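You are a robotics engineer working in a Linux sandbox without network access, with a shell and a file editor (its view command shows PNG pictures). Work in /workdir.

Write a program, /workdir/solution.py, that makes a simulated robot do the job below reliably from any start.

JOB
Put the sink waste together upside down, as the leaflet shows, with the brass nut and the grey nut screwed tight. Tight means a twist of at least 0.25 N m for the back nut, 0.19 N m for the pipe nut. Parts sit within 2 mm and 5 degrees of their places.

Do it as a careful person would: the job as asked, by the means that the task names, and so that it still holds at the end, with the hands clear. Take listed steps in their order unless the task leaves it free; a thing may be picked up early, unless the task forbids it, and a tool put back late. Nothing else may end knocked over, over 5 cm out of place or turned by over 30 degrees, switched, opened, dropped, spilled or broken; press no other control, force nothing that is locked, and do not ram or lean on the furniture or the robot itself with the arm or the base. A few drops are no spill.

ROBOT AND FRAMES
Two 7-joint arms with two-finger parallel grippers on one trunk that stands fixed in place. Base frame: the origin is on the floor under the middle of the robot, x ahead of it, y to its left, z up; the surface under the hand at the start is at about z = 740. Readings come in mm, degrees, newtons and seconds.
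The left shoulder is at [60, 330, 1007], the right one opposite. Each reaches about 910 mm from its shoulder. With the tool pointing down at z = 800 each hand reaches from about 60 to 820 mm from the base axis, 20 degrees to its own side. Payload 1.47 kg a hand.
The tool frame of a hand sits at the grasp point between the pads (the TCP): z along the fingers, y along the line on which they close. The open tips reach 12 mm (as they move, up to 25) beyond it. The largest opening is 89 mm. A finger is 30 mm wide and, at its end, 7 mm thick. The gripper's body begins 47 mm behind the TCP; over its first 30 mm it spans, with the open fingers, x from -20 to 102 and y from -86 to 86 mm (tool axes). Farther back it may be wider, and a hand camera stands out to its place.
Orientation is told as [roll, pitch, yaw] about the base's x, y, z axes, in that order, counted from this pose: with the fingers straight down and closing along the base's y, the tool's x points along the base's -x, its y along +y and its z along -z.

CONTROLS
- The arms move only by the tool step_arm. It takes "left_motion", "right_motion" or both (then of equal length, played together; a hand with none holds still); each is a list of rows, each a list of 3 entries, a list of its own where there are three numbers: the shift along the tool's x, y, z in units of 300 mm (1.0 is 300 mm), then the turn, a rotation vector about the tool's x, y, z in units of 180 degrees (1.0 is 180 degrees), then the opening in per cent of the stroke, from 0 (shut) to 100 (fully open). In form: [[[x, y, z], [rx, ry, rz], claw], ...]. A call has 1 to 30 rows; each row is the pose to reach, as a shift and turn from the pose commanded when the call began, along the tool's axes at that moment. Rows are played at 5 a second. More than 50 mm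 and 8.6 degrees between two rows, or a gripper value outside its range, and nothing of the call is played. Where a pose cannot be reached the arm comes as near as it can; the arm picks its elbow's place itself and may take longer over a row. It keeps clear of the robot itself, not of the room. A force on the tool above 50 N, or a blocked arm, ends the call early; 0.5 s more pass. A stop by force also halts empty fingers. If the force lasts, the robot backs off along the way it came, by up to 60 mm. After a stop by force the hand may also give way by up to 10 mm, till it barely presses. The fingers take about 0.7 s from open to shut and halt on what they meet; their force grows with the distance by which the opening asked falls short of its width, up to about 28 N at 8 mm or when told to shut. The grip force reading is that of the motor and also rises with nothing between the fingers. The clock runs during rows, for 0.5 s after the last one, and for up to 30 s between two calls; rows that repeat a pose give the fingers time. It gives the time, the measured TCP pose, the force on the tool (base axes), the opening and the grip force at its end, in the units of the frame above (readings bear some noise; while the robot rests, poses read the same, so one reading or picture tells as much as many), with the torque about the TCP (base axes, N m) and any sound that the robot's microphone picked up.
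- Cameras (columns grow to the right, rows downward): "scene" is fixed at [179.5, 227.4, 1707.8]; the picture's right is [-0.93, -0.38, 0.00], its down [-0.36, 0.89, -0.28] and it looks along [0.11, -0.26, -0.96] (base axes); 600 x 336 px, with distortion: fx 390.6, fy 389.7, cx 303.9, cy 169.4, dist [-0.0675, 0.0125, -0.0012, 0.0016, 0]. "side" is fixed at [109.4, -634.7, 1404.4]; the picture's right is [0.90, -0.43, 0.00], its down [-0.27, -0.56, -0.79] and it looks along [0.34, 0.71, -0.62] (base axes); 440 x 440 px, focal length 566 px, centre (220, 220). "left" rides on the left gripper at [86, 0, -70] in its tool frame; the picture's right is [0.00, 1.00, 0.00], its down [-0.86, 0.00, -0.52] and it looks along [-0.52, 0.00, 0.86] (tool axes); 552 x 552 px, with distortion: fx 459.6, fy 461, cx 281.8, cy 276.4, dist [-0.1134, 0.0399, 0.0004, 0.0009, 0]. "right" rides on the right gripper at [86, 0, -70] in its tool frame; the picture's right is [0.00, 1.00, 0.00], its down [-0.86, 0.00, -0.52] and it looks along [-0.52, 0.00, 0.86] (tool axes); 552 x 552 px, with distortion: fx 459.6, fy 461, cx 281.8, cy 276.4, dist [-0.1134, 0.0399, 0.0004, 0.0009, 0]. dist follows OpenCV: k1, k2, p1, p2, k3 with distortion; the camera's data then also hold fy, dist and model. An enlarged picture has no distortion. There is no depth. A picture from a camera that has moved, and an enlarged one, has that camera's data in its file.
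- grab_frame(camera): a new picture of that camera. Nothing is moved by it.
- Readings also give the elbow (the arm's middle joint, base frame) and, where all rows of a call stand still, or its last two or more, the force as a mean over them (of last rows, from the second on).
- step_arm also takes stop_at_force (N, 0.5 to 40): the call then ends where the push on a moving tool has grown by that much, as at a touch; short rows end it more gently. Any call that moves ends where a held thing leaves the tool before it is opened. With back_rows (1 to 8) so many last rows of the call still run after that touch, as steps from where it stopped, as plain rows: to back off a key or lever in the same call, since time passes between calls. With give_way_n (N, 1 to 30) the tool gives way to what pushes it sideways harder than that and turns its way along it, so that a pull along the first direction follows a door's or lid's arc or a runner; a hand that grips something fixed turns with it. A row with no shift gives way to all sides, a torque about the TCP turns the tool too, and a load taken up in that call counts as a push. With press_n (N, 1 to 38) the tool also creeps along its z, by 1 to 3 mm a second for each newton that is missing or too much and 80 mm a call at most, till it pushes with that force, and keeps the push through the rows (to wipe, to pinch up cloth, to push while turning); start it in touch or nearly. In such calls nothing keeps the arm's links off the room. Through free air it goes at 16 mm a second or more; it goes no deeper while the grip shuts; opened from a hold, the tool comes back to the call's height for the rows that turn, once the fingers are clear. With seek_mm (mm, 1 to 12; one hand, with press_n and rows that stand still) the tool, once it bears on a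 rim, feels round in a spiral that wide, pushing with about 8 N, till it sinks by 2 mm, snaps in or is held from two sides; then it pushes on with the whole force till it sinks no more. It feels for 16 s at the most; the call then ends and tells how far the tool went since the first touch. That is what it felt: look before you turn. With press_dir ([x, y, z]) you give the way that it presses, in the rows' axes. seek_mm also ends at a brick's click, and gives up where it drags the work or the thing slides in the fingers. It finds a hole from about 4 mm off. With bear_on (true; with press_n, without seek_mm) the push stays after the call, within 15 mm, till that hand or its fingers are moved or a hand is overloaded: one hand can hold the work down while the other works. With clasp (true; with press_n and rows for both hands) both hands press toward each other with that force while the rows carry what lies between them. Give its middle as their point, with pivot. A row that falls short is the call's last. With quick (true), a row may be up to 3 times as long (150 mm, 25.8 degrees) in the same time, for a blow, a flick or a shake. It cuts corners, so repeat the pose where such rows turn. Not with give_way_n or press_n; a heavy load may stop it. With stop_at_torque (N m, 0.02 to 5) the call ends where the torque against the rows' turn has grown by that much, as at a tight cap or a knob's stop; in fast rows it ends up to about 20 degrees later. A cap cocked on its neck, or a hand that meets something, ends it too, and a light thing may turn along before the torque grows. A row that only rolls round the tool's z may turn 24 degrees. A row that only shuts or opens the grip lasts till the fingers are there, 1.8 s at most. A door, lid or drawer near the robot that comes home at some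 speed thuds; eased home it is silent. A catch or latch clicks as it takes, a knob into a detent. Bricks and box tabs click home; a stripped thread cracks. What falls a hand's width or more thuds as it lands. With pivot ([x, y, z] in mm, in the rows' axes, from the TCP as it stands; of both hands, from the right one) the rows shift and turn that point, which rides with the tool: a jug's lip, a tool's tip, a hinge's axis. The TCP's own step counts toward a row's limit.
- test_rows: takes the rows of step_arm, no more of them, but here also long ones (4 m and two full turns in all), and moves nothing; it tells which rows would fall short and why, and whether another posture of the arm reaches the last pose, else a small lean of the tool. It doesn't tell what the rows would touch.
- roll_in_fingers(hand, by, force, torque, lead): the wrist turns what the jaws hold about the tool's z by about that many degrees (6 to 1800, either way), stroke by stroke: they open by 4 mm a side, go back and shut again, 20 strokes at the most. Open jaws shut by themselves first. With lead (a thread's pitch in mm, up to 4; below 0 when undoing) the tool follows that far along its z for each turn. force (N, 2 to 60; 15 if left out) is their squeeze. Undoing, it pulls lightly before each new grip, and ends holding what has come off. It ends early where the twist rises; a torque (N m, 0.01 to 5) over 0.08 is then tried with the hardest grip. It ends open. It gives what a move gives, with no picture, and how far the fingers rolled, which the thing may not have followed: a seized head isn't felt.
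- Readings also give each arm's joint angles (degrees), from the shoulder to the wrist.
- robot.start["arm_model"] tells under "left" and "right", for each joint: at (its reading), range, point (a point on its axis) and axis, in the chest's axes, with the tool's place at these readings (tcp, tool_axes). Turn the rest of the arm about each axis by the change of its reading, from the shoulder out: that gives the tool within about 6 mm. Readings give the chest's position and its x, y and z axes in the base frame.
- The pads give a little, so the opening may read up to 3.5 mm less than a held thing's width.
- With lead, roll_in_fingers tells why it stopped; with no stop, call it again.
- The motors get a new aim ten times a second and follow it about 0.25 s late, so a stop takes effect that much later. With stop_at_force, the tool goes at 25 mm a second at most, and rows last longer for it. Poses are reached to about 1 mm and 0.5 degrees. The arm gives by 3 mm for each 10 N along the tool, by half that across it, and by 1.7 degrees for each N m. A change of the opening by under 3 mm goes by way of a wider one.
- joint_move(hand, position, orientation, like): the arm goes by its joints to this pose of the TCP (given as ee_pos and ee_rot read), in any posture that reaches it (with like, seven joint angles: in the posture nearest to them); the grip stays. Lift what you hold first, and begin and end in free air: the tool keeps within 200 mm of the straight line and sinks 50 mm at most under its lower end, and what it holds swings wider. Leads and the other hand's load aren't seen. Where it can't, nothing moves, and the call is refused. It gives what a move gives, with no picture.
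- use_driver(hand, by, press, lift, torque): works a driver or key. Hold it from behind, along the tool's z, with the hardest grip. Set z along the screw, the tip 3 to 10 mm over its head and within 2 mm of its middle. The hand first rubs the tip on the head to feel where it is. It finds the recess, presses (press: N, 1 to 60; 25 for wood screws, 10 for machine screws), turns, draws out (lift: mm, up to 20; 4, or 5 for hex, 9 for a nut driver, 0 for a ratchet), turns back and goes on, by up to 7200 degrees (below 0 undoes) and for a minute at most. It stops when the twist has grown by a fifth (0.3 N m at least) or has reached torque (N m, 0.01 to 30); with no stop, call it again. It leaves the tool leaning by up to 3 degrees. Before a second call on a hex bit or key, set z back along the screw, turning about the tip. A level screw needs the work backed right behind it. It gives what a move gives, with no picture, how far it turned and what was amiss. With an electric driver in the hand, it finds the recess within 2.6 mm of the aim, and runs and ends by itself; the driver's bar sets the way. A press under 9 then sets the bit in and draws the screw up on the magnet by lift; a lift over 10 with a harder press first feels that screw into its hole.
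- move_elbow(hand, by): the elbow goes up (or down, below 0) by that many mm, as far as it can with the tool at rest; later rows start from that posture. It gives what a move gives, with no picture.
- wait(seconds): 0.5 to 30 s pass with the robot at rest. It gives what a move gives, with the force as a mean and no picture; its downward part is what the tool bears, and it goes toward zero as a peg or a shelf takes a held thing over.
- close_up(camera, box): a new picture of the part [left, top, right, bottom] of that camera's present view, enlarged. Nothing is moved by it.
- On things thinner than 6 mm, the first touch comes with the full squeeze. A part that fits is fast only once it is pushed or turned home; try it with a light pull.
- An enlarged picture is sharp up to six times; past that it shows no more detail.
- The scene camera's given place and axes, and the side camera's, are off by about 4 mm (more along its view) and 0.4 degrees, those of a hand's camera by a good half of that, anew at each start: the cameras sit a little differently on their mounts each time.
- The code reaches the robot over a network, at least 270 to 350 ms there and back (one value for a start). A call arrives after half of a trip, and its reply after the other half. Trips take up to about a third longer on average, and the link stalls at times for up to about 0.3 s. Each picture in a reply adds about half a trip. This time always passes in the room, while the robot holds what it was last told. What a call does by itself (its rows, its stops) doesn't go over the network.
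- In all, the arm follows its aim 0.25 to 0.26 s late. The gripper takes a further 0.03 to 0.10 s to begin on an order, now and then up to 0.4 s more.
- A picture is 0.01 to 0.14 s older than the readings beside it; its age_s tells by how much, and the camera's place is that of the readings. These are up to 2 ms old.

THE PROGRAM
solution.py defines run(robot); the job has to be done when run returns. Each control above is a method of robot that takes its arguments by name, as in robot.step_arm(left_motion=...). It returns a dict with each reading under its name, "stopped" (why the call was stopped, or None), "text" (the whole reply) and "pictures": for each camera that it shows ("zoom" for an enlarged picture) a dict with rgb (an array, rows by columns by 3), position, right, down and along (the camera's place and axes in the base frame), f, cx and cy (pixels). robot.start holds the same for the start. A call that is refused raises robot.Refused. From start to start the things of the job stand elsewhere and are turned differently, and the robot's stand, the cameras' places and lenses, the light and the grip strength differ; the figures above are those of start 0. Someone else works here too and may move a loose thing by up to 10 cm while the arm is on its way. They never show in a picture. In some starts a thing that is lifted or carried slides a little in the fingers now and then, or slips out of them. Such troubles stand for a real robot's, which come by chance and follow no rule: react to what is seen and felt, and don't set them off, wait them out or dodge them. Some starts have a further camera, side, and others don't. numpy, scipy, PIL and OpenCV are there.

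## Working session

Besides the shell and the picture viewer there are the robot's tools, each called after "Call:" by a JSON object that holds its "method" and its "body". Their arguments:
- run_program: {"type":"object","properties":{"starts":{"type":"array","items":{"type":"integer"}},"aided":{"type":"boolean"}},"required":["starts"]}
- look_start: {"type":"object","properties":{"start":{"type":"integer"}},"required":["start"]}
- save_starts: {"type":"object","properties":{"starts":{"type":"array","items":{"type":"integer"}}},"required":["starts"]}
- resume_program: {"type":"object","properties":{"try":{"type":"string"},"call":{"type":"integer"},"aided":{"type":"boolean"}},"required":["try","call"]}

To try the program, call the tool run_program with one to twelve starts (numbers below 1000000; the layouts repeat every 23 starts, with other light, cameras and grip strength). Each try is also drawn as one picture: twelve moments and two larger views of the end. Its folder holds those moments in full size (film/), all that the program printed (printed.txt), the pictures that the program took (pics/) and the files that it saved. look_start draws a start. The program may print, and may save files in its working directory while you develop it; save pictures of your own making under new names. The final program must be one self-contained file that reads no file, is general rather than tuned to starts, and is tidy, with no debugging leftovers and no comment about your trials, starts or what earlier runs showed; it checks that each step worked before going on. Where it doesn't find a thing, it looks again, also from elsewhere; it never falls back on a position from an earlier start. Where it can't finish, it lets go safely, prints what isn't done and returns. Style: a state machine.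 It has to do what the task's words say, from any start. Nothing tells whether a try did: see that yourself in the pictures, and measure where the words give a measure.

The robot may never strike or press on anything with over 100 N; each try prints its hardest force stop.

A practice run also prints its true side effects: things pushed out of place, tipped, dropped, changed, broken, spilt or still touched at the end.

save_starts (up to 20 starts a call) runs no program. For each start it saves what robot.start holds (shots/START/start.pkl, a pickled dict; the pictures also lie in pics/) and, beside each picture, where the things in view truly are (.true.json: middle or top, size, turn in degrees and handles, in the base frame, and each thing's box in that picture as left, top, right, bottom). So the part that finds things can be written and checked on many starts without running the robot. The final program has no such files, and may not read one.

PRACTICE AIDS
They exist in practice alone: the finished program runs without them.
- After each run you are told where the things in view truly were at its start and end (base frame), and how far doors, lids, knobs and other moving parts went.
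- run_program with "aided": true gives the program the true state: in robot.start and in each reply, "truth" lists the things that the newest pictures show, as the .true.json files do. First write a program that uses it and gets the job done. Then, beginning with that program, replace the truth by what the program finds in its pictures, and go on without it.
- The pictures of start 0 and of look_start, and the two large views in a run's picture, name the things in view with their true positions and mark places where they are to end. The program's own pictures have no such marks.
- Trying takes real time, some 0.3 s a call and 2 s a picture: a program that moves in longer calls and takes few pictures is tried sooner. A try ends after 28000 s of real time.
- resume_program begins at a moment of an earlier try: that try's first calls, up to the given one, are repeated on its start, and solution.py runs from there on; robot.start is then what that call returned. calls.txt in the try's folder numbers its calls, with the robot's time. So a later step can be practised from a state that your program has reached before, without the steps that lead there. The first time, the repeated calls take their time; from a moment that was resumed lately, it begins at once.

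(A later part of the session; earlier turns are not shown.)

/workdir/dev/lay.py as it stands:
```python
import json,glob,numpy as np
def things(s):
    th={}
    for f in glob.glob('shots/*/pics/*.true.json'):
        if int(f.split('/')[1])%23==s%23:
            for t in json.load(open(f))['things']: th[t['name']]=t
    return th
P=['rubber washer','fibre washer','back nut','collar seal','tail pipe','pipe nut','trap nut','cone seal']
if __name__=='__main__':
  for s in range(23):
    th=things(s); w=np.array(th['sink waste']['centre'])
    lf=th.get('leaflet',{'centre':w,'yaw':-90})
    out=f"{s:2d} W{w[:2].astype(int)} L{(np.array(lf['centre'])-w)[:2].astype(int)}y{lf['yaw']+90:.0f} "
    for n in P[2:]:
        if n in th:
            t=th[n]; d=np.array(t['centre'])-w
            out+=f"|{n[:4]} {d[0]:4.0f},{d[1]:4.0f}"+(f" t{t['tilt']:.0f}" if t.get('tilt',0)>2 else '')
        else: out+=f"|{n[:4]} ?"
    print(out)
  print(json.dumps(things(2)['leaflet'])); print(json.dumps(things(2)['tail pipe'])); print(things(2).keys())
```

```bash
cd /workdir; cat src/f_job.py
```

```text
# ---------------------------------------------------------------- the job

CAMERA_DOWN = 31
MOST_SETBACKS = 10
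SEARCH_ORDER = (FIBRE, BACK_NUT, SEAL, CONE, RUBBER, TRAP_NUT, PIPE_NUT, PIPE)
CALIBRATION_VIEWS = ((20, 0, 225, 50), (65, 0, 300, -90), (110, 31, 240, 0), (155, -14, 270, 0), (200, 0, 225, -50),
                     (245, 0, 300, 90))
LIGHT_PUSH = 13


class Job:
    """The state machine. A state does its step, checks it and returns the next state, or raises Trouble."""

    def __init__(self, robot):
        self.link = Link(robot)
        self.arms = [Arm(self.link, side) for side in ('left', 'right')]
        self.room = Room()
        self.plan = Planner(self.room)
        self.arm = None             # the arm at work; the other one is at home
        self.part = None            # the part being worked on
        self.grip = None            # the tool's pose in that part's frame, while it is held
        self.tool = None            # where the hand is to go next
        self.sweep = 0              # how far it can turn a nut from there
        self.last_seen = {}
        self.calibrated, self.tight = [], []
        self.setbacks = self.repeats = 0

    def run(self):
        state = self.clear_view
        while state:
            try:
                state = state()
            except Trouble as trouble:
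                print('Setback:', trouble)
                self.setbacks += 1
                self.repeats, self.plan.doubt = 0, min(self.setbacks - 0.5, 4)
                state = self.recover if self.setbacks <= MOST_SETBACKS else self.give_up

    def advance(self):
        self.setbacks = self.repeats = self.plan.doubt = 0
        return self.choose

    def again(self, state):
        """Goes back to a state, but not for ever."""
        self.repeats += 1
        if self.repeats > 5:
            raise Trouble(f'the work on the {self.part.name} does not get on')
        return state

    # ---- shared moves

    def travel(self, arm, target, opening=None):
        """Brings the hand, with what it holds, over everything to the target."""
        room, joints = self.room, arm.chain.posture(target)
        if joints is None:
            raise Trouble(f'the {arm.side} arm does not reach its place')
        if self.arm not in (None, arm):
            self.travel(self.arm, self.arm.home)
        self.arm, skin = arm, hand_skin(round(arm.gap), opening or round(arm.gap))
        if self.grip:
            skin = np.vstack([skin, self.part.points(self.grip.inverse())])
        far = (np.abs(joints - arm.joints) / ([1] * 6 + [2])).max() > (75 if self.grip else 42)
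        near = self.grip or np.linalg.norm(flat(target.p - arm.aim.p)) < 30
        start, end = self.plan.route(arm, target, skin, room.ceiling + 55 if far else
                                     room.table + 50 if near else room.ceiling + 15, far)
        way = [start, start] if start.p[2] > arm.aim.p[2] + 1 else []
        if far:
            self.pass_through(way)
            arm.jump(end)
        way = [] if far else way + [end]
        low = np.clip(room.ceiling + 5 - target.to_world(skin)[:, 2].min(), 0, end.p[2] - target.p[2])
        if end.p[2] > target.p[2] + low + 1 or opening not in (None, arm.opening):
            way += [end, target.shifted(UP * low)]
        self.pass_through(way, opening=opening)
        self.pass_through([target] * int(low > 1), stop_at_force=10)
        arm.settle(2.5)

    def pass_through(self, way, step=30, **options):
        if way and self.arm.move(*way, step=step, **options):
            raise Trouble(f'the {self.arm.side} hand was stopped on its way')

    def stand_over(self, point, pitch, distance):
        choice = self.plan.vantage([self.arm] if self.grip else self.arms, point, pitch, distance)
        self.travel(choice.arm, choice.tool, None if self.grip else FULL_GAP)

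    def lower(self, target, last, force, step):
        """Goes over the target and down to it, feeling its way for the last so many mm.

        Gives how far short of the target a touch has ended that.
        """
        arm = self.arm

        def way(goal):
            aim = goal @ arm.lag
            return [Pose(np.r_[aim.p[:2], arm.aim.p[2]], aim.R), aim]

        self.pass_through(way(target.shifted(UP * last)), step=12)
        stopped = arm.move(*way(target), step=step, stop_at_force=force)
        if not stopped and arm.pose.p[2] - target.p[2] < 2.5:
            return 0
        if not stopped:
            arm.relax()
        return arm.pose.p[2] - target.p[2]

    def surround(self, part, choice):
        """Brings the open hand round a part of the stack, after a last look at where the stack is."""
        room, anchor, planned = self.room, self.room.anchor, self.room.foot
        self.travel(choice.arm, drawn_back(choice.tool), part.opening)
        sighting = self.see_stacked(anchor)
        if sighting.score < SEEN or np.linalg.norm(anchor.top(sighting.pose) - room.mouth) > 12:
            raise Trouble('the stack is not where it was')
        room.move_stack(sighting.pose.p)
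        self.tool = choice.tool.shifted(room.foot - planned)
        if self.lower(self.tool, 35, force=6, step=5) > 2.5:
            raise Trouble(f'the hand met something over the {part.name}')

    def holds(self, part):
        return -4.5 < self.arm.gap - part.width < 3

    def let_go(self):
        self.note(self.part, self.arm.pose @ self.grip.inverse())
        self.grip = None
        self.arm.open(self.part.opening)

    # ---- shared looks

    def stations(self, middle, first=()):
        """Goes from one place to the next round a point, and gives a picture from above at each."""
        offsets = np.array([(-70, 170, 0), (70, 170, 0), (70, 0, 0), (-70, 0, 0), (-70, -170, 0), (70, -170, 0)])
        for point in [*first, *(middle + offsets)]:
            self.stand_over(point + self.plan.doubt * flat(self.plan.dice.uniform(-15, 15, 3)), CAMERA_DOWN, 330)
            yield self.arm.look()

    def spot(self, view, part, axes):
        """The best sighting of a loose part in a whole picture, confirmed in an enlarged one."""
        room, others, found = self.room, self.room.others(part), best([])
        possible = partial(room.possible, part)
        for pose in search(view, part, axes, room.table + BOARD_HEIGHT, 3, room.before_leaflet, possible):
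            rough = refine(view, part, pose, others, rounds=1)
            if found.score < CLEAR and rough.score > LIKELY and possible(rough.pose):
                sighting = refine(self.arm.look(part.points(rough.pose)), part, rough.pose, others)
                if sighting.score > SEEN and possible(sighting.pose):
                    found = best([found, sighting])
        return found

    def spot_anyhow(self, view, part):
        return best(self.spot(view, part, axes) for axes in ([PROPPED, LYING] if part is PIPE else [PROPPED]))

    def see_stacked(self, part, shift=0, view=None, held=()):
        """A close look at a part of the stack, with the stack shifted from where it was."""
        pose = self.room.poses[part].shifted(shift)
        heights = np.linspace(part.seat, THREADS[part].start, 4) if part in THREADS and part not in self.tight else []
        poses = [pose] + [Pose.along(self.room.foot + shift + UP * height) for height in heights]
        view, found = view or self.arm.look(part.points(pose), margin=20), best([])
        for aside, freedom in product([0] + [heading(angle) * 7 for angle in range(0, 360, 60)], (RISING, SLIDING)):
            if found.score < CLEAR:
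                others = [*self.room.stacked(part, shift=shift + aside), *held]
                sighting = best_of(view, part, [pose.shifted(aside) for pose in poses], others, freedom)
                if sighting.pose and min(abs(sighting.pose.p[2] - pose.p[2]) for pose in poses) < 3.5:
                    found = best([found, sighting])
        return found

    def see_landed(self, part):
        """An enlarged look for a part that has been let go over the stack."""
        room, landing = self.room, self.room.landing(part)
        rises = np.arange(0, min(room.mouth[2] - landing.p[2] + 5, 40), 5)
        return best_of(self.arm.look(part.points(landing), margin=25), part,
                       [landing.shifted(UP * rise) for rise in rises], room.stacked())

    def face_stack(self, part):
        tall = PIPE in self.room.stack + [part]
        self.stand_over(part.middle(self.room.landing(part)), 0, 230 if tall else 190)

    def note(self, part, pose):
        upright = angle_between(pose.z, UP) < 4
        self.room.poses[part] = self.last_seen[part] = part.centred(part.middle(pose), UP) if upright else pose

    # ---- getting to know the table

    def clear_view(self):
        self.travel(self.arms[0], self.arms[0].home)
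        self.arm = self.arms[1]
        return self.choose

    def choose(self):
        room = self.room
        loose = [part for part in room.stack if part in THREADS and part not in self.tight]
        lost = [part for part in room.missing if part not in room.poses]
        if WASTE not in room.poses:
            return self.find_waste
        if len(self.calibrated) < len(self.arms):
            return self.calibrate
        if not room.leaflet:
            return self.find_leaflet
        if not room.board:
            return self.survey
        if not loose + room.missing:
            return self.finish
        self.part = (lost + loose + room.missing)[0]
        return self.find_part if lost else self.reach_nut if loose else self.approach

    def find_waste(self):
        middle = np.array([470, 0, TABLE])
        for view in self.stations(middle, [middle]):
            sighting = self.spot(view, WASTE, STANDING)
            if sighting.score > (CLEAR if self.setbacks < 2 else SEEN):
                self.note(WASTE, sighting.pose)
                return self.choose
        raise Trouble('the sink waste is not to be seen')

    def calibrate(self):
        """Finds how a hand's camera sits on its mount, from views of the waste from all round."""
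        arm = next(arm for arm in self.arms[::-1] if arm not in self.calibrated)
        pose, sightings = self.room.poses[WASTE], []
        for yaw, pitch, distance, aside in CALIBRATION_VIEWS:
            for yaw, pitch in ((yaw, pitch), (yaw + 15, pitch), (yaw - 15, pitch), (yaw, pitch - 15), (yaw, pitch + 15)):
                axes = tool_axes(yaw * arm.sign + 8 * self.plan.chance(), pitch)
                tool = arm.facing(WASTE.middle(pose), axes, distance, aside)
                if arm.chain.strain(arm.chain.posture(tool)) < 5:
                    self.travel(arm, tool)
                    view = arm.look(WASTE.points(pose))
                    sighting = best_of(view, WASTE, [pose] + search(view, WASTE, STANDING, pose.p[2], 2))
                    if sighting.score > SEEN:
                        sightings.append((view.hand, WASTE.middle(sighting.pose)))
                    break
        mount, middle, miss = solve_mount(sightings) if len(sightings) > 2 else (None, None, np.inf)
        if miss > 0.8:
            del self.room.poses[WASTE]
            raise Trouble(f'the views of the waste from the {arm.side} camera do not agree')
        arm.mount = mount
        self.calibrated.append(arm)
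        self.note(WASTE, WASTE.centred(middle, UP))
        return self.choose

    def find_leaflet(self):
        """Measures the plane of the leaflet, which stands close behind the parts."""
        foot = self.room.foot
        tools = [Pose(foot + [-10, 0, 212], tool_axes(yaw, -22)) for yaw in (-15, 0, 15)]
        choices = (self.plan.choice(arm, tool, 0) for arm in self.arms for tool in tools)
        choice, views = feasible(self.plan.nearest(choices), 'look at the leaflet'), []
        for aside in (-55, 55):
            self.travel(choice.arm, choice.tool.shifted([0, aside, 0]))
            views.append(self.arm.look())
        points = triangulate(*views)
        points = points[(points[:, 2] > foot[2] + 22) & (np.linalg.norm(points - foot, axis=1) > 120)]
        plane = plane_through(points, views[0].eye)
        if not plane or plane.z[2] > 0.85:
            raise Trouble('the leaflet is not to be seen')
        self.room.leaflet = plane
        return self.choose

    def survey(self):
        """Finds the board and the parts; those that look less like any other come first."""
        room, views = self.room, []
        for view in self.stations(room.foot):
            views.append(view)
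            for part, axes in [(part, PROPPED) for part in SEARCH_ORDER] + [(PIPE, LYING)]:
                sighting = best([]) if part in room.poses else self.spot(view, part, axes)
                if sighting.score > CLEAR:
                    self.note(part, sighting.pose)
        room.board = board_round(room.foot, views)
        if not room.board:
            raise Trouble('the board is not to be seen')
        room.bars = [Block(Pose(pose.p, room.board.top.R), BAR_HALF) for part, pose in room.others()
                     if part in (RUBBER, FIBRE) and pose.p[2] > room.foot[2] + 4]
        return self.advance()

    def find_part(self):
        """Looks for a part that is not where it was: first near there, then all over the table."""
        part, room = self.part, self.room
        first = [np.r_[self.last_seen[part].p[:2], room.table]] if part in self.last_seen else []
        for view in self.stations(room.foot, first):
            sighting = self.spot_anyhow(view, part)
            if sighting.score > (CLEAR if self.setbacks < 3 else SEEN):
                self.note(part, sighting.pose)
                return self.choose
        raise Trouble(f'the {part.name} is not to be seen')

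    def find_stack(self):
        """Looks where the stack stands now, and whether a part that was lost has fallen into its place."""
        room, marker = self.room, self.room.marker
        known = room.poses[marker]
        for view in self.stations(room.foot, [room.foot]):
            for pose in [known] + search(view, marker, STANDING, known.p[2], 3, room.before_leaflet):
                sighting = self.see_stacked(marker, flat(pose.p - known.p))
                if sighting.score > SEEN and abs(sighting.pose.p[2] - known.p[2]) < 12:
                    room.move_stack(sighting.pose.p)
                    if self.grip:
                        return self.align
                    return self.check if self.part in room.stack + room.missing[:1] else self.choose
        raise Trouble('the stack is not to be seen')

    # ---- putting a part on

    def approach(self):
        """Brings the open hand over the part and looks whether it still lies as planned."""
        part, room = self.part, self.room
        planned = room.poses[part]
        choice = self.plan.pick(self.arms, part)
        rise = part.highest(planned) + 22 - choice.tool.to_world(hand_skin(part.opening))[:, 2].min()
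        self.travel(choice.arm, choice.tool.shifted(UP * rise), part.opening)
        sighting = refine(self.arm.look(part.points(planned)), part, planned, room.others(part))
        if sighting.score < CLEAR:
            sighting = best([sighting, self.spot_anyhow(self.arm.look(), part)])
        if sighting.score < SEEN:
            del room.poses[part]
            return self.again(self.find_part)
        self.note(part, sighting.pose)
        pose = room.poses[part]
        self.tool = Pose(pose.p, swing(planned.z, pose.z) @ planned.R) @ planned.inverse() @ choice.tool
        changed = np.linalg.norm(part.middle(pose) - part.middle(planned)) > 5 or angle_between(pose.z, planned.z) > 6
        if changed or room.crowding(self.tool, part.gaps, [part]) > choice.cost + 3:
            return self.again(self.approach)
        return self.grasp

    def grasp(self):
        arm, part = self.arm, self.part
        short = self.lower(self.tool, arm.pose.p[2] - self.tool.p[2] - 14, force=6, step=5)
        if short > 2.5:
            raise Trouble(f'the hand met something over the {part.name}')
        arm.follow([arm.aim.shifted(UP * 0.8 * bool(short)), 0])
        if not self.holds(part):
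            raise Trouble(f'the fingers did not close on the {part.name}')
        self.grip = self.room.poses.pop(part).inverse() @ arm.pose
        return self.align

    def align(self):
        """Holds the part over the stack and measures the two against each other in one picture."""
        arm, part, room, anchor = self.arm, self.part, self.room, self.room.anchor
        fittings = self.plan.fittings(arm, part, self.grip)
        if not fittings:
            return self.set_down
        self.travel(arm, self.plan.hover(self.plan.nearest(fittings), part, self.grip))
        expected = arm.pose @ self.grip.inverse()
        view = arm.look(np.vstack([part.points(expected), anchor.points(room.poses[anchor])]), margin=8)
        held = self.see_held(view, expected)
        self.grip = held.inverse() @ view.hand
        sighting = self.see_stacked(anchor, view=view, held=[(part, held)])
        if sighting.score < SEEN:
            raise Trouble('the stack is not where it was')
        shift = anchor.top(sighting.pose) - room.mouth
        room.move_stack(room.mouth + shift)
        if max(np.linalg.norm(shift), np.linalg.norm(held.p - expected.p), angle_between(held.z, UP)) > 5:
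            return self.again(self.align)
        self.tool = Pose(room.mouth + UP * shift[2], swing(held.z, UP) @ held.R) @ self.grip
        return self.insert

    def see_held(self, view, expected):
        """The pose of the part in the fingers, where it may have slid or swung."""
        part = self.part
        sighting = refine(view, part, expected)
        if sighting.score < CLEAR:
            touch = view.hand.to_world(UP * (tip_reach(part.width) - 5))
            poses = [expected.turned(view.hand.R[:, 1] * angle, touch).shifted(view.hand.R @ [x, 0, z])
                     for angle in (0, -14, 14, -28, 28) for x in (-7, 0, 7) for z in (-6, 0, 6, 12)]
            sighting = best([sighting, best_of(view, part, poses)])
        if sighting.score < SEEN:
            raise Trouble(f'the {part.name} is not to be seen in the fingers')
        if part is PIPE:
            unswung = best_of(view, part, [expected], freedom=RISING)
            sighting = unswung if unswung.score > sighting.score - 0.05 else sighting
        return Pose(sighting.pose.p, swing(expected.z, sighting.pose.z) @ expected.R)

    def insert(self):
        """Lowers the part to where it is let go; if it meets a rim, feels round for the way in."""
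        arm, part, room = self.arm, self.part, self.room
        least, most = part.drop
        depth = room.mouth[2] - room.landing(part).p[2]
        lift = min(self.plan.lift(part, self.grip), most) if least else -2
        target, allowed = self.tool.shifted(UP * (lift - depth)), 8 if least else most + 0.5 - lift
        force = 7 if least else 12
        short = self.lower(target, depth - lift + 4, force, step=2.5)
        if short > allowed:
            short = self.lower(arm.pose.shifted(-UP * short), short + 1, force, step=2.5)
        if short > allowed and self.holds(part):
            arm.seek()
        if not self.holds(part):
            raise Trouble(f'the {part.name} has left the fingers')
        if arm.pose.p[2] - target.p[2] > allowed:
            raise Trouble(f'the {part.name} sticks on its way down')
        room.move_stack(room.foot + arm.pose.p - target.p)
        self.let_go()
        return self.check

    def check(self):
        """Looks whether the part has come down to its place."""
        part, room = self.part, self.room
        self.face_stack(part)
        if part in room.stack:
            return self.check_nut
        sighting, landing = self.see_landed(part), room.landing(part)
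        if sighting.score < SEEN:
            if part in room.poses and np.linalg.norm(flat(room.poses[part].p - room.foot)) < 30:
                del room.poses[part]
                raise Trouble(f'the {part.name} is not on the stack')
            return self.choose
        off = part.middle(sighting.pose) - part.middle(landing)
        askew = angle_between(sighting.pose.z, UP) > (2.5 if part is CONE else 6)
        if askew or np.linalg.norm(flat(off)) > 5 or abs(off[2]) > 3:
            self.note(part, sighting.pose)
            return self.again(self.shake_down if part is CONE and np.linalg.norm(off) < 14 else self.approach)
        room.poses[part] = landing
        room.stack.append(part)
        room.move_stack(part.middle(sighting.pose))
        return self.advance()

    def shake_down(self):
        """Lifts the trap nut a little and lowers it again, which rights a cone seal that is wedged inside."""
        self.surround(TRAP_NUT, self.plan.pick(self.arms, TRAP_NUT))
        low = self.arm.aim
        self.arm.follow([0, *(low.shifted(UP * rise) for rise in (2, 4, 6, 6, 4, 2, 0, -1, -1)), TRAP_NUT.opening])
        return self.check

    def set_down(self):
        """Stands the held part on the board, to take it anew."""
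        choice = self.plan.free_spot(self.arms, self.arm, self.part, self.grip)
        self.travel(choice.arm, choice.tool.shifted(UP * HOVER))
        self.lower(choice.tool.shifted(-UP * 4), 12, force=5, step=3)
        self.let_go()
        return self.again(self.choose)

    # ---- screwing a nut on

    def reach_nut(self):
        """Closes the hand on the nut, at the start of a stroke."""
        choice, self.sweep = self.plan.stroke(self.arms, self.part)
        self.surround(self.part, choice)
        self.take_nut([])
        return self.screw

    def arc(self, pose, first, last, step):
        """The hand's poses on its way clockwise round the stack, from one angle to another."""
        angles = np.linspace(first, last, int(abs(last - first) / step) + 2)[1:]
        return [pose.turned(-UP * angle, self.room.foot) for angle in angles]

    def turned(self):
        """How far the hand has turned clockwise since the start of the stroke."""
        return (azimuth(self.tool.R[:, 1]) - azimuth(self.arm.pose.R[:, 1]) + 30) % 360 - 30

    def take_nut(self, way):
        """At the end of the way, grips the nut with a light push that keeps the waste from turning along."""
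        if self.arm.follow([*way, 0, self.arm.pushing(self.tool, LIGHT_PUSH)], quick=True) or not self.holds(self.part):
            raise Trouble(f'the fingers did not close on the {self.part.name}')

    def turn_nut(self, angle, step, push, torque):
        """Turns the hand clockwise while it pushes down; tells whether the twist grew to that torque."""
        poses = [self.arm.pushing(pose, push) for pose in self.arc(self.tool, 0, angle, step)]
        return 'torque' in self.arm.follow(poses, 0, stop_at_torque=torque)

    def swing_back(self):
        """Lets go of the nut, notes how far it has gone down, and takes it anew at the start of the stroke."""
        arm, nut, room, turned = self.arm, self.part, self.room, self.turned()
        sunk = UP * min(THREADS[nut].lead * turned / 360, room.poses[nut].p[2] - room.foot[2] - nut.seat)
        room.poses[nut], self.tool = room.poses[nut].shifted(-sunk), self.tool.shifted(-sunk)
        end = self.tool.turned(-UP * turned, room.foot)
        end = end.shifted(UP * (arm.pose.p[2] - end.p[2]))
        self.take_nut([end, end, nut.opening, *self.arc(self.tool, turned, 0, 16), self.tool, self.tool])

    def screw(self):
        """Runs the nut down, stroke by stroke, until the wrist has felt its seat twice running."""
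        nut, room, stops = self.part, self.room, []
        turns = (room.poses[nut].p[2] - room.foot[2] - nut.seat) / THREADS[nut].lead + 1.5
        while stops[-2:] != [True, True] and stops.count(False) * self.sweep < turns * 360:
            stops.append(self.turn_nut(self.sweep, 8.3, LIGHT_PUSH, 0.1))
            self.swing_back()
        return self.tighten

    def tread(self):
        """Sets the fingertips on top of the pipe nut, beside the pipe: they would slide down its sides."""
        arm, axes, gap = self.arm, self.tool.R, PIPE.width + 5
        top = self.room.foot + UP * (PIPE_NUT.seat + PIPE_NUT.height)
        top = Pose(top - axes @ [-15, 0, tip_reach(gap)], axes)
        arm.follow([self.tool, self.tool, PIPE_NUT.opening, top.shifted(UP * 9), top.shifted(UP * 9), gap], 2)
        arm.settle(1)
        if not 2 < self.lower(top.shifted(-UP * 5), 10, force=5, step=2) < 9:
            raise Trouble('the fingertips do not land on the pipe nut')
        self.tool = top.shifted(UP * (arm.pose.p[2] - top.p[2]))

    def bear_down(self):
        """Presses the stack on the board, so that the waste does not turn along. Gives the push that this takes."""
        arm, wanted = self.arm, THREADS[self.part].press
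        push = 0.85 * wanted
        for _ in range(4):
            self.pass_through([arm.pushing(self.tool, push)], step=8)
            sunk, felt = self.tool.p[2] - arm.pose.p[2], arm.read('contact_force')[2]
            self.tool, push = self.tool.shifted(-UP * sunk), push - sunk / YIELD_DOWN
            if abs(felt - wanted) < 2:
                break
            push = min(push * wanted / max(felt, 0.7 * wanted), 1.7 * wanted)
        return push

    def twist(self, angle, factor):
        """Turns the pressed nut slowly, and tells whether it stood so many times its twist."""
        stood = self.turn_nut(angle, 3, self.bear_down(), factor * THREADS[self.part].twist)
        self.tool = self.tool.turned(-UP * self.turned(), self.room.foot)
        self.arm.move(self.tool, step=10)
        return stood

    def tighten(self):
        """Turns the nut hard, and then tries whether it stands its twist."""
        if self.part is PIPE_NUT:
            self.tread()
        self.twist(min(self.sweep - 15, 30), 2)
        if self.twist(15, 1.25):
            self.tight.append(self.part)
        self.arm.move(self.tool, self.tool.shifted(UP * 3), opening=self.part.opening)
        return self.check

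    def check_nut(self):
        """Looks how far down its thread the nut is."""
        nut, room, tight = self.part, self.room, self.part in self.tight
        self.tight = [other for other in self.tight if other is not nut]
        sighting = self.see_stacked(nut)
        if sighting.score < SEEN:
            raise Trouble(f'the {nut.name} is not to be seen on the stack')
        room.move_stack(sighting.pose.p)
        height = np.clip(sighting.pose.p[2] - room.foot[2], nut.seat, THREADS[nut].start)
        if tight and height < nut.seat + 4:
            room.poses[nut] = Pose.along(room.foot + UP * nut.seat)
            self.tight.append(nut)
            return self.advance()
        room.poses[nut] = Pose.along(room.foot + UP * height)
        return self.again(self.reach_nut)

    # ---- the end, and troubles

    def finish(self):
        self.travel(self.arm, self.arm.home)
        print('The sink waste is put together, and both nuts are tight.')

    def recover(self):
        """Sees what the hand still holds, and goes on from what is then the case."""
        arm = self.arm
        if self.grip and not self.holds(self.part):
            self.last_seen[self.part], self.grip = arm.pose @ self.grip.inverse(), None
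        if self.grip and self.setbacks % 3 == 0:
            return self.set_down
        if arm.opening == 0 and not self.grip:
            arm.open(self.part.opening)
        return self.find_stack if self.room.board and self.room.missing else self.choose

    def give_up(self):
        """Sets down what the hand holds, takes the hand away and tells what is left to do."""
        try:
            self.repeats = 0
            if self.recover() and self.grip:
                self.set_down()
            self.travel(self.arm, self.arm.home)
        except Trouble as trouble:
            print('Setback:', trouble)
        undone = [f'the {part.name} is not on' for part in self.room.missing]
        undone += [f'the {nut.name} is not tight' for nut in THREADS if nut not in self.tight]
        print('Not done:', '; '.join(undone or ['the hand is not parked']))


def run(robot):
    Job(robot).run()
```

```bash
cd /workdir; ls runs | tail -15; cat dev/dbg.py; for s in 97 107; do grep -n -B6 -A6 "refused" runs/033_start$s/printed.txt | cut -c1-260; done
```

```text
031_start75
032_start83
032_start89
033_start100
033_start101
033_start102
033_start103
033_start104
033_start105
033_start106
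033_start107
033_start96
033_start97
033_start98
033_start99

# ---- debug layer
import time as _time, pickle as _pickle
np.set_printoptions(precision=1,suppress=True,linewidth=220)
_call=Link.call
_D={'n':0,'truth':{},'views':0,'depth':0}
CAP=1150
class _Cap(BaseException): pass
def _brief(s):
    import re
    s=re.sub(r'stopped in row (\d+) \(\w+ hand\): ',r'STOP\1 ',s); s=re.sub('; the commanded pose.*','',s)
    return s.replace('the torque grew by the amount asked','TORQUE').replace('the force on the tool changed by as much as was asked','TOUCH')
def call(self,control,**kw):
    if self.readings['t']>CAP: raise _Cap()
    st=_call(self,control,**kw); r=self.readings
    h=kw.get('hand') or ('left' if 'left_motion' in kw else 'right' if 'right_motion' in kw else None)
    if h is None: return st
    n=len(kw.get(h+'_motion',[]))
    print(f"      {h[0]} {control[:5]}{n} t{r['t']}",r[h+'_ee_pos'],r[h+'_ee_rot'],'F',r.get(h+'_mean force',r[h+'_contact_force']),'T',r[h+'_wrist_torque'],'g',r[h+'_finger_gap'],r[h+'_grasp_force'],'q',[int(q) for q in r[h+'_joint angles']],_brief(r['stopped'] or ''),[l for l in r['text'].split('\n') if not l.startswith(('left_','right_','chest','t:','stopped')) and 'joints allow' not in l and 'stops so far' not in l] or '',' '.join(f'{k[-6:]}={v:.2f}' for k,v in kw.items() if k in ('press_n','seek_mm','stop_at_torque','stop_at_force')),flush=True)
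    return st
Link.call=call
_look=Arm.look
def look(self,*a,**k):
    v=_look(self,*a,**k); _D['views']+=1; v.number=_D['views']
    try: _pickle.dump(dict(rgb=cv2.imencode('.png',v.rgb)[1],camera=tuple(v.camera),hand=tuple(v.hand),fingers=v.fingers,focal=v.focal,centre=v.centre,distortion=v.distortion,truth=dict(_D['truth'])),open(f'v{v.number:03d}.pkl','wb'))
    except Exception as e: print('no save',e)
    return v
Arm.look=look
def _wrapfit(name):
    f=globals()[name]
    def g(view,part,*a,**k):
        _D['depth']+=1; s=f(view,part,*a,**k); _D['depth']-=1
        if _D['depth']==0 and k.get('rounds')!=1:
            t=_D['truth'].get(part.name); m=part.middle(s.pose) if s.pose else None
            print(f"    SEE v{getattr(view,'number',0)} {part.name} {s.score:.2f}",m,s.pose and 'tilt %.1f'%angle_between(s.pose.z,UP),('err %s tilt %s'%(m-t['centre'],t.get('tilt'))) if t and s.pose else '',flush=True)
            try: _pickle.dump((part.name,s.pose and tuple(s.pose),[(p.name,tuple(q)) for p,q in (a[1] if len(a)>1 else [])],[tuple(q) for q in (a[0] if isinstance(a[0],list) else [a[0]])]),open(f"v{view.number:03d}.fit",'ab'))
            except Exception as e: pass
        return s
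    globals()[name]=g
_wrapfit('refine'); _wrapfit('best_of')
def _wrapstate(name):
    f=getattr(Job,name)
    def g(self,*a,**k):
        print(f"STATE {name} {self.part and self.part.name} t{self.link.readings['t']} cpu{_time.process_time():.0f}",flush=True); return f(self,*a,**k)
    setattr(Job,name,g)
for _n in 'clear_view find_waste calibrate find_leaflet survey find_part approach grasp align insert check set_down find_stack reach_nut screw tighten check_nut shake_down inspect finish recover give_up turn_over'.split():
    if hasattr(Job,_n): _wrapstate(_n)
_sm=solve_mount
def solve_mount(s):
    r=_sm(s); print('    MOUNT',len(s),r[0].p,rotvec(r[0].R)*10,r[1],'miss %.2f'%r[2]); return r
class _Spy:
    def __init__(self,robot): self.r=robot
    def __getattr__(self,n):
        f=getattr(self.r,n)
        if n not in ('grab_frame','close_up'): return f
        def g(**k):
            r=f(**k); _D['truth']={t['name']:t for t in r.get('truth',[])}; return r
        return g
def _setup(job): pass
#EXP
def run(robot):
    job=Job(_Spy(robot)); _setup(job)
    try: job.run()
    except _Cap: print('TIME CAP')
    print(' '*2500); print('END t',job.link.readings['t'],'stack',len(job.room.stack),'tight',len(job.tight))

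337-STATE check trap nut t770.8 cpu112
338-      r step_12 t774.4 [351.1, -12.4, 945.2] [-0.2, -0.2, -0.5] F [-0.24, -0.18, -0.17] T [-0.01, 0.0, -0.06] g 88.5 0.0 q [45, -5, 2, 127, 0, 58, -132]   
339-    SEE v60 trap nut 0.82 [384.1 -12.5 820.7] tilt 0.3 err [-0.9  0.5  1.7] tilt 0
340-STATE approach cone seal t774.4 cpu112
341-      r step_3 t779.1 [351.9, -13.5, 956.7] [-0.2, -0.2, -0.5] F [0.17, 0.14, 0.45] T [0.04, 0.03, -0.01] g 88.5 0.0 q [45, -6, 2, 126, 0, 60, -132]   
342-      r joint0 t782.2 [299.7, -520.5, 1080.2] [0.0, 0.0, 179.8] F [0.4, 0.6, 0.3] T [0.02, 0.06, -0.04] g 88.5 0.1 q [-37, -33, 0, 128, 0, 84, -37]   
343:Setback: joint_move was refused: it found no way there; nothing moved
344-STATE recover cone seal t782.2 cpu115
345-STATE find_stack cone seal t782.2 cpu115
346-      l joint0 t786.4 [421.5, 11.1, 973.1] [-0.1, 31.2, 29.8] F [-0.2, -0.1, -0.1] T [-0.03, 0.0, 0.0] g 88.8 0.1 q [27, 13, 1, 100, 26, 83, -128]   
347-    SEE v62 back nut 0.78 [383.6 -11.8 767.6] tilt 0.0 err [-0.4  0.2  0.6] tilt 0
348-STATE check cone seal t786.4 cpu115
349-      l step_7 t790.5 [350.5, -10.4, 946.0] [0.0, -0.1, 0.0] F [-0.2, -0.2, 0.5] T [0.0, -0.02, -0.01] g 88.8 0.1 q [38, -2, 11, 123, 0, 59, -130]   
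167-STATE check back nut t381.9 cpu76
168-      r step_9 t385.0 [370.3, -2.0, 868.1] [-0.1, 0.4, -29.7] F [-0.01, -0.08, 0.07] T [0.0, 0.02, -0.04] g 88.8 0.0 q [49, 4, -2, 129, 0, 46, -104]   
169-STATE check_nut back nut t385.0 cpu76
170-    SEE v45 back nut 0.76 [379.5  -7.1 769.2] tilt 0.0 err [-0.5 -0.1  2.2] tilt 0
171-STATE approach collar seal t385.0 cpu76
172-      r step_4 t388.6 [371.2, -2.0, 917.8] [-0.1, 0.4, -29.7] F [-0.24, -0.05, -0.11] T [-0.03, -0.01, 0.0] g 88.8 0.0 q [48, 0, -2, 125, 0, 54, -104]   
173:Setback: joint_move was refused: it found no way there; nothing moved
174-STATE recover collar seal t388.6 cpu77
175-STATE find_stack collar seal t388.6 cpu77
176-      r step_10 t392.0 [375.9, -39.6, 973.9] [-0.1, 30.9, -90.0] F [0.1, 0.3, 0.3] T [0.0, 0.01, 0.01] g 88.8 0.1 q [43, -19, -10, 142, 33, 43, -78]   
177-    SEE v47 back nut 0.80 [381.   -7.5 769.1] tilt 0.0 err [ 1.  -0.5  2.1] tilt 0
178-STATE check collar seal t392.0 cpu78
179-      r step_5 t395.6 [382.0, 5.6, 884.9] [0.1, 0.0, -89.6] F [0.3, 0.6, 0.3] T [0.03, -0.03, -0.01] g 88.8 0.0 q [43, 4, 2, 125, 0, 49, -44]   
--
218-      r step_3 t456.2 [381.7, -5.7, 882.7] [-0.4, -0.4, -105.3] F [0.16, -0.09, -0.11] T [-0.02, -0.01, -0.01] g 48.1 0.1 q [37, 4, 7, 126, 0, 49, -29]   
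219-STATE check tail pipe t456.2 cpu85
220-      r step_9 t459.4 [383.4, 26.8, 969.8] [0.1, 0.1, -89.9] F [-0.02, 0.07, 0.3] T [-0.02, 0.0, 0.0] g 88.7 0.1 q [38, 2, 9, 114, 0, 63, -42]   
221-    SEE v54 tail pipe 0.85 [381.1  -6.5 843.9] tilt 0.3 err [0.1 0.5 0.9] tilt 0
222-STATE approach pipe nut t459.4 cpu86
223-      r joint0 t466.4 [299.4, -519.9, 1080.0] [0.0, -0.1, -179.9] F [-0.1, -0.9, 0.8] T [-0.02, 0.01, -0.01] g 88.7 0.0 q [-37, -33, 0, 128, 0, 85, -38]   
224:Setback: joint_move was refused: it found no way there; nothing moved
225-STATE recover pipe nut t466.4 cpu89
226-STATE find_stack pipe nut t466.4 cpu89
227-      l joint0 t470.2 [379.3, 29.5, 974.4] [0.0, 31.1, 90.2] F [0.7, 0.6, 0.3] T [-0.03, 0.02, -0.01] g 88.9 0.0 q [33, -17, 0, 140, 37, 44, -80]   
228-    SEE v56 back nut 0.78 [381.7  -6.9 767.9] tilt 0.0 err [0.7 0.1 0.9] tilt 0
229-STATE check pipe nut t470.2 cpu90
230-      l step_7 t474.2 [366.6, -34.3, 930.6] [0.0, 0.0, 60.1] F [-0.9, -0.5, 0.0] T [-0.02, -0.01, 0.02] g 88.9 0.0 q [37, 3, 12, 119, 0, 57, -69]   
```

```bash
cd /workdir; cat dev/mock.py
```

```text
"""Kinematic mock: runs the real Job with ideal vision.  usage: mock.py [-v] [-t trouble] seeds..."""
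import glob,pickle,time,sys,io,contextlib,traceback
sys.path.insert(0,'/workdir/dev')
exec(''.join(open(f).read() for f in sorted(glob.glob('/workdir/src/[a-f]_*.py'))))
np.set_printoptions(precision=1,suppress=True,linewidth=200)
from lay import things
from multiprocessing import Pool
W=None
class World:
    class Refused(Exception): pass
    def __init__(self,seed,trouble):
        self.rng=np.random.default_rng(seed); self.trouble=trouble
        self.start=pickle.load(open(f'/workdir/shots/{seed%40}/start.pkl','rb')); T=things(seed)
        self.r=dict(self.start); self.P={}; w=np.array(T['sink waste']['centre'],float)
        for part in PARTS:
            t=T[part.name]; c=np.array(t['centre'],float); tilt=t.get('tilt',0)
            ax=turn(heading(self.rng.uniform(0,360))*93)@UP if tilt>80 else turn([0,tilt*np.sign(c[0]-w[0]),0])@UP
            for k in range(50):
                self.P[part]=part.centred(c,ax)
                if tilt<80: break
                if all(np.linalg.norm((part.points(self.P[part])-T[o.name]['centre'])[:,:2],axis=1).min()>o.radius+2 for o in PARTS if o is not part): break
                ax=turn(heading(self.rng.uniform(0,360))*93)@UP
        self.board=Block(Pose(np.r_[w[:2],748.],np.eye(3)),np.array([100.,240]))
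        self.bars=[Block(Pose(self.P[p].p,np.eye(3)),BAR_HALF) for p in (RUBBER,FIBRE)]
        lf=T.get('leaflet',{'centre':w+[272,0,100],'yaw':-90}); n=-heading(lf['yaw']+90); n=n*np.cos(np.radians(35))+UP*np.sin(np.radians(35))
        self.leaflet=Pose.along(np.array(lf['centre'],float),n)
        link=Link(self); self.ch={s:Arm(link,s).chain for s in ('left','right')}
        self.hand={s:Arm(link,s).pose for s in self.ch}; self.q={s:np.array(self.r[s+'_joint angles']) for s in self.ch}
        self.gap={s:89. for s in self.ch}; self.held={s:None for s in self.ch}; self.stack=[WASTE]; self.turns={BACK_NUT:0,PIPE_NUT:0}
        self.t=0; self.warn=[]; self.events=[]; self.state=''; self.asked={s:89 for s in self.ch}
    def note(self,m):
        if m not in [w[1] for w in self.warn]: self.warn.append((self.state,m))
    def floor(self,pts):
        r=Room(); r.poses[WASTE]=self.P[WASTE]; r.board,r.bars=self.board,self.bars; return r.floor(pts)
    def ik(self,s,pose):
        ch,q=self.ch[s],self.q[s]
        for _ in range(6):
            tool,points,axes=ch.forward(q); miss=np.r_[pose.p-tool.p,200*np.radians(rotvec(pose.R@tool.R.T))]
            if np.abs(miss).max()<1: break
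            J=np.c_[np.cross(axes,tool.p-points),200*axes].T
            q=np.clip(q+np.degrees(J.T@np.linalg.solve(J@J.T+50*np.eye(6),miss)),*ch.limits.T)
        if np.abs(miss).max()>25: self.note(f'{s} falls short')
        self.q[s]=q
    def settle(self,part,pose,scatter=0):
        """where a released part comes to rest"""
        foot=self.P[WASTE].p
        if np.linalg.norm(flat(part.middle(pose)-foot))<4 and part is PARTS[len(self.stack)] and pose.z[2]>0.9 or (part in (RUBBER,FIBRE) and part is PARTS[len(self.stack)] and np.linalg.norm(flat(pose.p-foot))<4):
            self.P[part]=Pose.along(foot+UP*(THREADS[part].start if part in THREADS else part.seat)); self.stack.append(part)
            if part is CONE and 'wedge' in self.trouble and self.rng.random()<0.7: self.P[part]=Pose.along(self.P[part].p+UP*2,turn([4,0,0])@UP)
            return
        axis=pose.z
        if scatter:
            axis=turn(heading(self.rng.uniform(0,360))*93)@UP if part is PIPE else UP
            if 'flip' in self.trouble and part is not PIPE: axis=[-UP,-UP,heading(self.rng.uniform(0,360))][self.rng.integers(3 if part in (PIPE_NUT,TRAP_NUT) else 2)]
        elif abs(axis[2])>0.9: axis=UP*np.sign(axis[2])
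        elif abs(axis[2])<0.2: axis=unit(flat(axis))
        else: self.note(f'{part.name} let go askew {angle_between(axis,UP):.0f}'); axis=UP*np.sign(axis[2])
        for k in range(200):
            new=part.centred(part.middle(pose)+flat(self.rng.normal(size=3))*(scatter+k*0.5),axis)
            pts=part.points(new); new=new.shifted(UP*(np.median(self.floor(pts))-part.lowest(new))); pts=part.points(new)
            if np.ptp(self.floor(pts))<1 and self.leaflet.to_local(pts)[:,2].min()>0 and pts[:,0].min()>190 and np.abs(pts[:,1]-foot[1]).max()<240 and all(o.distance(p,pts)>0.5 for o,p in self.P.items() if o is not part): break
        if not scatter and part.lowest(pose)-part.lowest(new)>8: self.note(f'{part.name} let go {part.lowest(pose)-part.lowest(new):.0f} high')
        if not scatter and k: self.note(f'{part.name} let go on something')
        self.P[part]=new
    def set(self,s,pose,opening,kw):
        old=self.hand[s]; h=self.held[s]; stop=None; self.asked[s]=opening
        if h and opening>h[0].width:
            self.held[s]=None
            if h[0] not in self.stack: self.settle(h[0],self.P[h[0]])
            h=None
        self.force=0; foot=self.P[WASTE].p; nut=h[0] if h and h[0] in self.stack and h[0] in THREADS else None; touch=old.p[2]
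        if not h and PIPE_NUT in self.stack and self.gap[s]<45 and np.linalg.norm(flat(old.p-foot))<15:
            pts=old.to_world(hand_skin(round(self.gap[s]))); touch=old.p[2]+PIPE_NUT.highest(self.P[PIPE_NUT])-pts[:,2].min()
            if pose.p[2]<touch:
                nut=PIPE_NUT
                if 'stop_at_force' in kw: stop='the force changed'
        if nut:
            spin=wrap(azimuth(pose.R[:,1])-azimuth(old.R[:,1])); self.force=max(touch-pose.p[2],0)/0.7
            th=THREADS[nut]; self.turns[nut]-=spin; z=max(th.start-th.lead*self.turns[nut]/360,nut.seat); dz=foot[2]+z-self.P[nut].p[2]
            pose=old.turned(UP*spin,foot).shifted(UP*(touch-old.p[2]+dz))
            self.P[nut]=Pose.along(foot+UP*z)
            if z<=nut.seat and 'stop_at_torque' in kw and abs(spin)>1: stop='the torque grew'
        elif h and h[0] in self.stack:
            if h[0] is TRAP_NUT and pose.p[2]>old.p[2] and CONE in self.stack: self.P[CONE]=Pose.along(self.P[WASTE].p+UP*CONE.seat)
        elif h:
            part=h[0]; new=pose@h[1]; foot=self.P[WASTE].p
            pts=part.points(new); ground=(self.floor(pts)-pts[:,2]).max()
            if np.linalg.norm(flat(new.p-foot))<4: ground=foot[2]+(THREADS[part].start if part in THREADS else part.seat)-new.p[2]
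            if ground>0 and pose.p[2]<old.p[2] and 'stop_at_force' in kw: pose=pose.shifted(UP*ground); stop='the force changed'
            elif ground>2.5: self.note(f'held {part.name} in the ground {ground:.0f}')
            self.P[part]=pose@h[1]
            if np.linalg.norm(flat(new.p-foot))>4:
                for o,p in self.P.items():
                    if o is not part and o.distance(p,part.points(self.P[part]))<-1.5: self.note(f'held {part.name} hits {o.name}')
            if 'drop' in self.trouble and part.lowest(self.P[part])>780 and self.rng.random()<0.006 and len(self.events)<4:
                self.held[s]=h=None; self.settle(part,self.P[part],20); stop='the held thing left the tool'; self.events.append(f'drop {part.name} {self.P[part].z[2]:.0f}')
        self.hand[s]=pose
        if not h and opening<self.gap[s]:
            for part,p in self.P.items():
                loc=pose.to_local(part.points(p)); m=(np.abs(loc[:,0])<15)&(loc[:,2]<tip_reach(part.width)+1)&(loc[:,2]>-20)&(np.abs(loc[:,1])<self.gap[s]/2+0.5)
                if m.sum()>3 and np.ptp(loc[m,1])>max(opening,10) and (not h or np.ptp(loc[m,1])>wide): h=(part,pose.inverse()@p); wide=np.ptp(loc[m,1])
            if h: self.held[s]=h; self.gap[s]=h[0].width if abs(wide-h[0].width)<4 else wide
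        if not h: self.gap[s]=opening
        self.check(s,pose,h); return stop
    def check(self,s,pose,h):
        if pose.p[2]>1050 and pose.p[0]<400: return
        pts=pose.to_world(hand_skin(round(self.gap[s])))
        if (pts[:,2]-self.floor(pts)).min()<-1: self.note(f'{s} hand in the floor')
        if self.leaflet.to_local(pts[pts[:,2]<1005])[:,2].min(initial=9)<0: self.note(f'{s} hand in the leaflet')
        for o,p in self.P.items():
            if not(h and o is h[0]) and o.distance(p,pts)<-1: self.note(f'{s} hand hits {o.name}')
    def reply(self,stop=None):
        for s in self.ch:
            self.r.update({s+'_ee_pos':self.hand[s].p,s+'_ee_rot':Rotation.from_matrix(self.hand[s].R@FINGERS_DOWN).as_euler('xyz',degrees=True),s+'_finger_gap':self.gap[s],s+'_joint angles':self.q[s],s+'_contact_force':UP*getattr(self,'force',0)})
        self.r.update(t=self.t,stopped=stop); return dict(self.r)
    def disturb(self,s):
        if 'move' in self.trouble and self.state=='approach' and self.hand[s].p[2]>880 and self.rng.random()<0.15 and len(self.events)<4 and not self.held[s]:
            part=PARTS[len(self.stack)] if self.rng.random()<0.7 else self.rng.choice(PARTS[len(self.stack):])
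            p=self.P[part]; p=p.shifted(heading(self.rng.uniform(0,360))*self.rng.uniform(30,100)); n=len(self.warn)
            self.settle(part,part.centred(part.middle(p),UP*np.sign(p.z[2]) if abs(p.z[2])>0.5 else unit(flat(p.z)))); del self.warn[n:]; self.events.append(f'move {part.name}')
    def step_arm(self,**kw):
        s='left' if 'left_motion' in kw else 'right'; rows=kw[s+'_motion']; base=getattr(self,'aim'+s,self.hand[s]); last=base; self.t+=0.9; k=3 if kw.get('quick') else 1
        assert 1<=len(rows)<=30
        poses=[base@Pose(np.array(r[0])*300,turn(np.array(r[1])*180)) for r in rows]
        for a,b in zip([base]+poses,poses):
            if np.linalg.norm(a.p-b.p)>50*k or np.linalg.norm(rotvec(a.R@b.R.T))>8.6*k: self.note('row too long'); raise self.Refused('row too long')
        self.disturb(s)
        for pose,r in zip(poses,rows):
            self.t+=max(0.2,np.linalg.norm(pose.p-last.p)/25*('stop_at_force' in kw)); last=pose
            stop=self.set(s,pose,r[2]*0.89,kw); self.ik(s,self.hand[s])
            if stop: break
        setattr(self,'aim'+s,self.hand[s] if stop or 'press_n' in kw else pose); return self.reply(stop)
    def joint_move(self,hand,position,orientation,like):
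        s=hand; target=Pose(np.array(position),Rotation.from_euler('xyz',orientation,degrees=True).as_matrix()@FINGERS_DOWN); self.t+=3; self.disturb(s); stop=None
        for q in np.linspace(self.q[s],like,10)[1:-1]: stop=stop or self.set(s,self.ch[s].forward(q)[0],self.asked[s],{})
        stop=self.set(s,target,self.asked[s],{}) or stop; self.q[s]=np.array(like); setattr(self,'aim'+s,target); return self.reply(stop)
def look(self,points=None,margin=12):
    W.t+=0.4; v=self.lens.moved(self.pose,self.gap); v.zoom=None if points is None else (np.mean(points,0),np.ptp(points,axis=0).max()/2+margin); return v
Arm.look=look
def visible(view,part):
    p=W.P[part]; others=[(o,q) for o,q in W.P.items() if o is not part and np.linalg.norm(q.p-p.p)<130]
    if view.zoom and np.linalg.norm(np.cross(part.middle(p)-view.zoom[0],unit(view.zoom[0]-view.eye)))>view.zoom[1]+5: return False
    return in_sight(view,part,p)>0.5 and in_sight(view,part,p,others)>0.04
def noisy(part,p):
    if part in (RUBBER,FIBRE) and p.z[2]<0: p=part.centred(part.middle(p),-p.z)
    return part.centred(part.middle(p)+W.rng.normal(size=3)*0.3,p.z)
def best_of(view,part,poses,others=(),freedom=5):
    p=noisy(part,W.P[part])
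    ok=visible(view,part) and any(np.linalg.norm(np.cross(part.middle(q)-part.middle(p),unit(q.p-view.eye)))<5 and np.linalg.norm(part.middle(q)-part.middle(p))<14 and angle_between(q.z,p.z)<30 for q in poses)
    return Sighting(p,0.8) if ok else Sighting(poses[0],0.1)
def refine(view,part,pose,others=(),rounds=3): return best_of(view,part,[pose])
def search(view,part,axes,ground,count,region=lambda p:True,possible=lambda p:True):
    p=noisy(part,W.P[part]); W.t+=0.5
    return [p] if visible(view,part) and min(angle_between(a,p.z) for a in axes)<15 and region(p.p) and possible(p) else []
def triangulate(a,b): return np.zeros((0,3))
def plane_through(p,e): return W.leaflet
def board_round(foot,views): return W.board
def solve_mount(s): return IDENTITY,s[0][1],0
LOG=[]
def wrapstate(name):
    f=getattr(Job,name)
    def g(self,*a,**k):
        W.state=name; LOG.append(name)
        if W.t>3000: raise KeyboardInterrupt
        if VERBOSE: print(f'  STATE {name} {self.part and self.part.name} t{W.t:.0f}',self.arm and (self.arm.side,self.arm.pose.p))
        return f(self,*a,**k)
    setattr(Job,name,g)
for n in 'find_waste calibrate find_leaflet survey find_part approach grasp align insert check set_down find_stack reach_nut screw tighten shake_down check_nut finish recover give_up turn_over'.split():
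    if hasattr(Job,n): wrapstate(n)
def one(a):
    global W
    seed,trouble=a; W=World(seed,trouble); LOG.clear(); out=io.StringIO(); t0=time.time()
    with contextlib.redirect_stdout(out):
        try: run(W)
        except KeyboardInterrupt: print('ENDLESS')
        except Exception: print(traceback.format_exc())
    ok=len(W.stack)==9 and all(abs(W.P[p].p[2]-748-p.seat)<1 for p in PARTS)
    lines=[l for l in out.getvalue().split('\n') if l and 'put together' not in l]
    return f"== {seed} L{seed%23} {'ok' if ok else 'FAIL'} t{W.t:.0f} cpu{time.time()-t0:.0f} approaches {LOG.count('approach')} setdowns {LOG.count('set_down')} {W.events or ''} {W.warn or ''}\n"+''.join('     '+l+'\n' for l in (lines if VERBOSE else lines[:14]))
args=sys.argv[1:]; VERBOSE='-v' in args; trouble=args[args.index('-t')+1] if '-t' in args else ''
seeds=sum([list(range(int(a.split(':')[0]),int(a.split(':')[1]))) if ':' in a else [int(a)] for a in args if a[0].isdigit()],[])
if __name__=='__main__':
    for o in Pool(2).imap(one,[(s,trouble) for s in seeds]): print(o,end='',flush=True)
```

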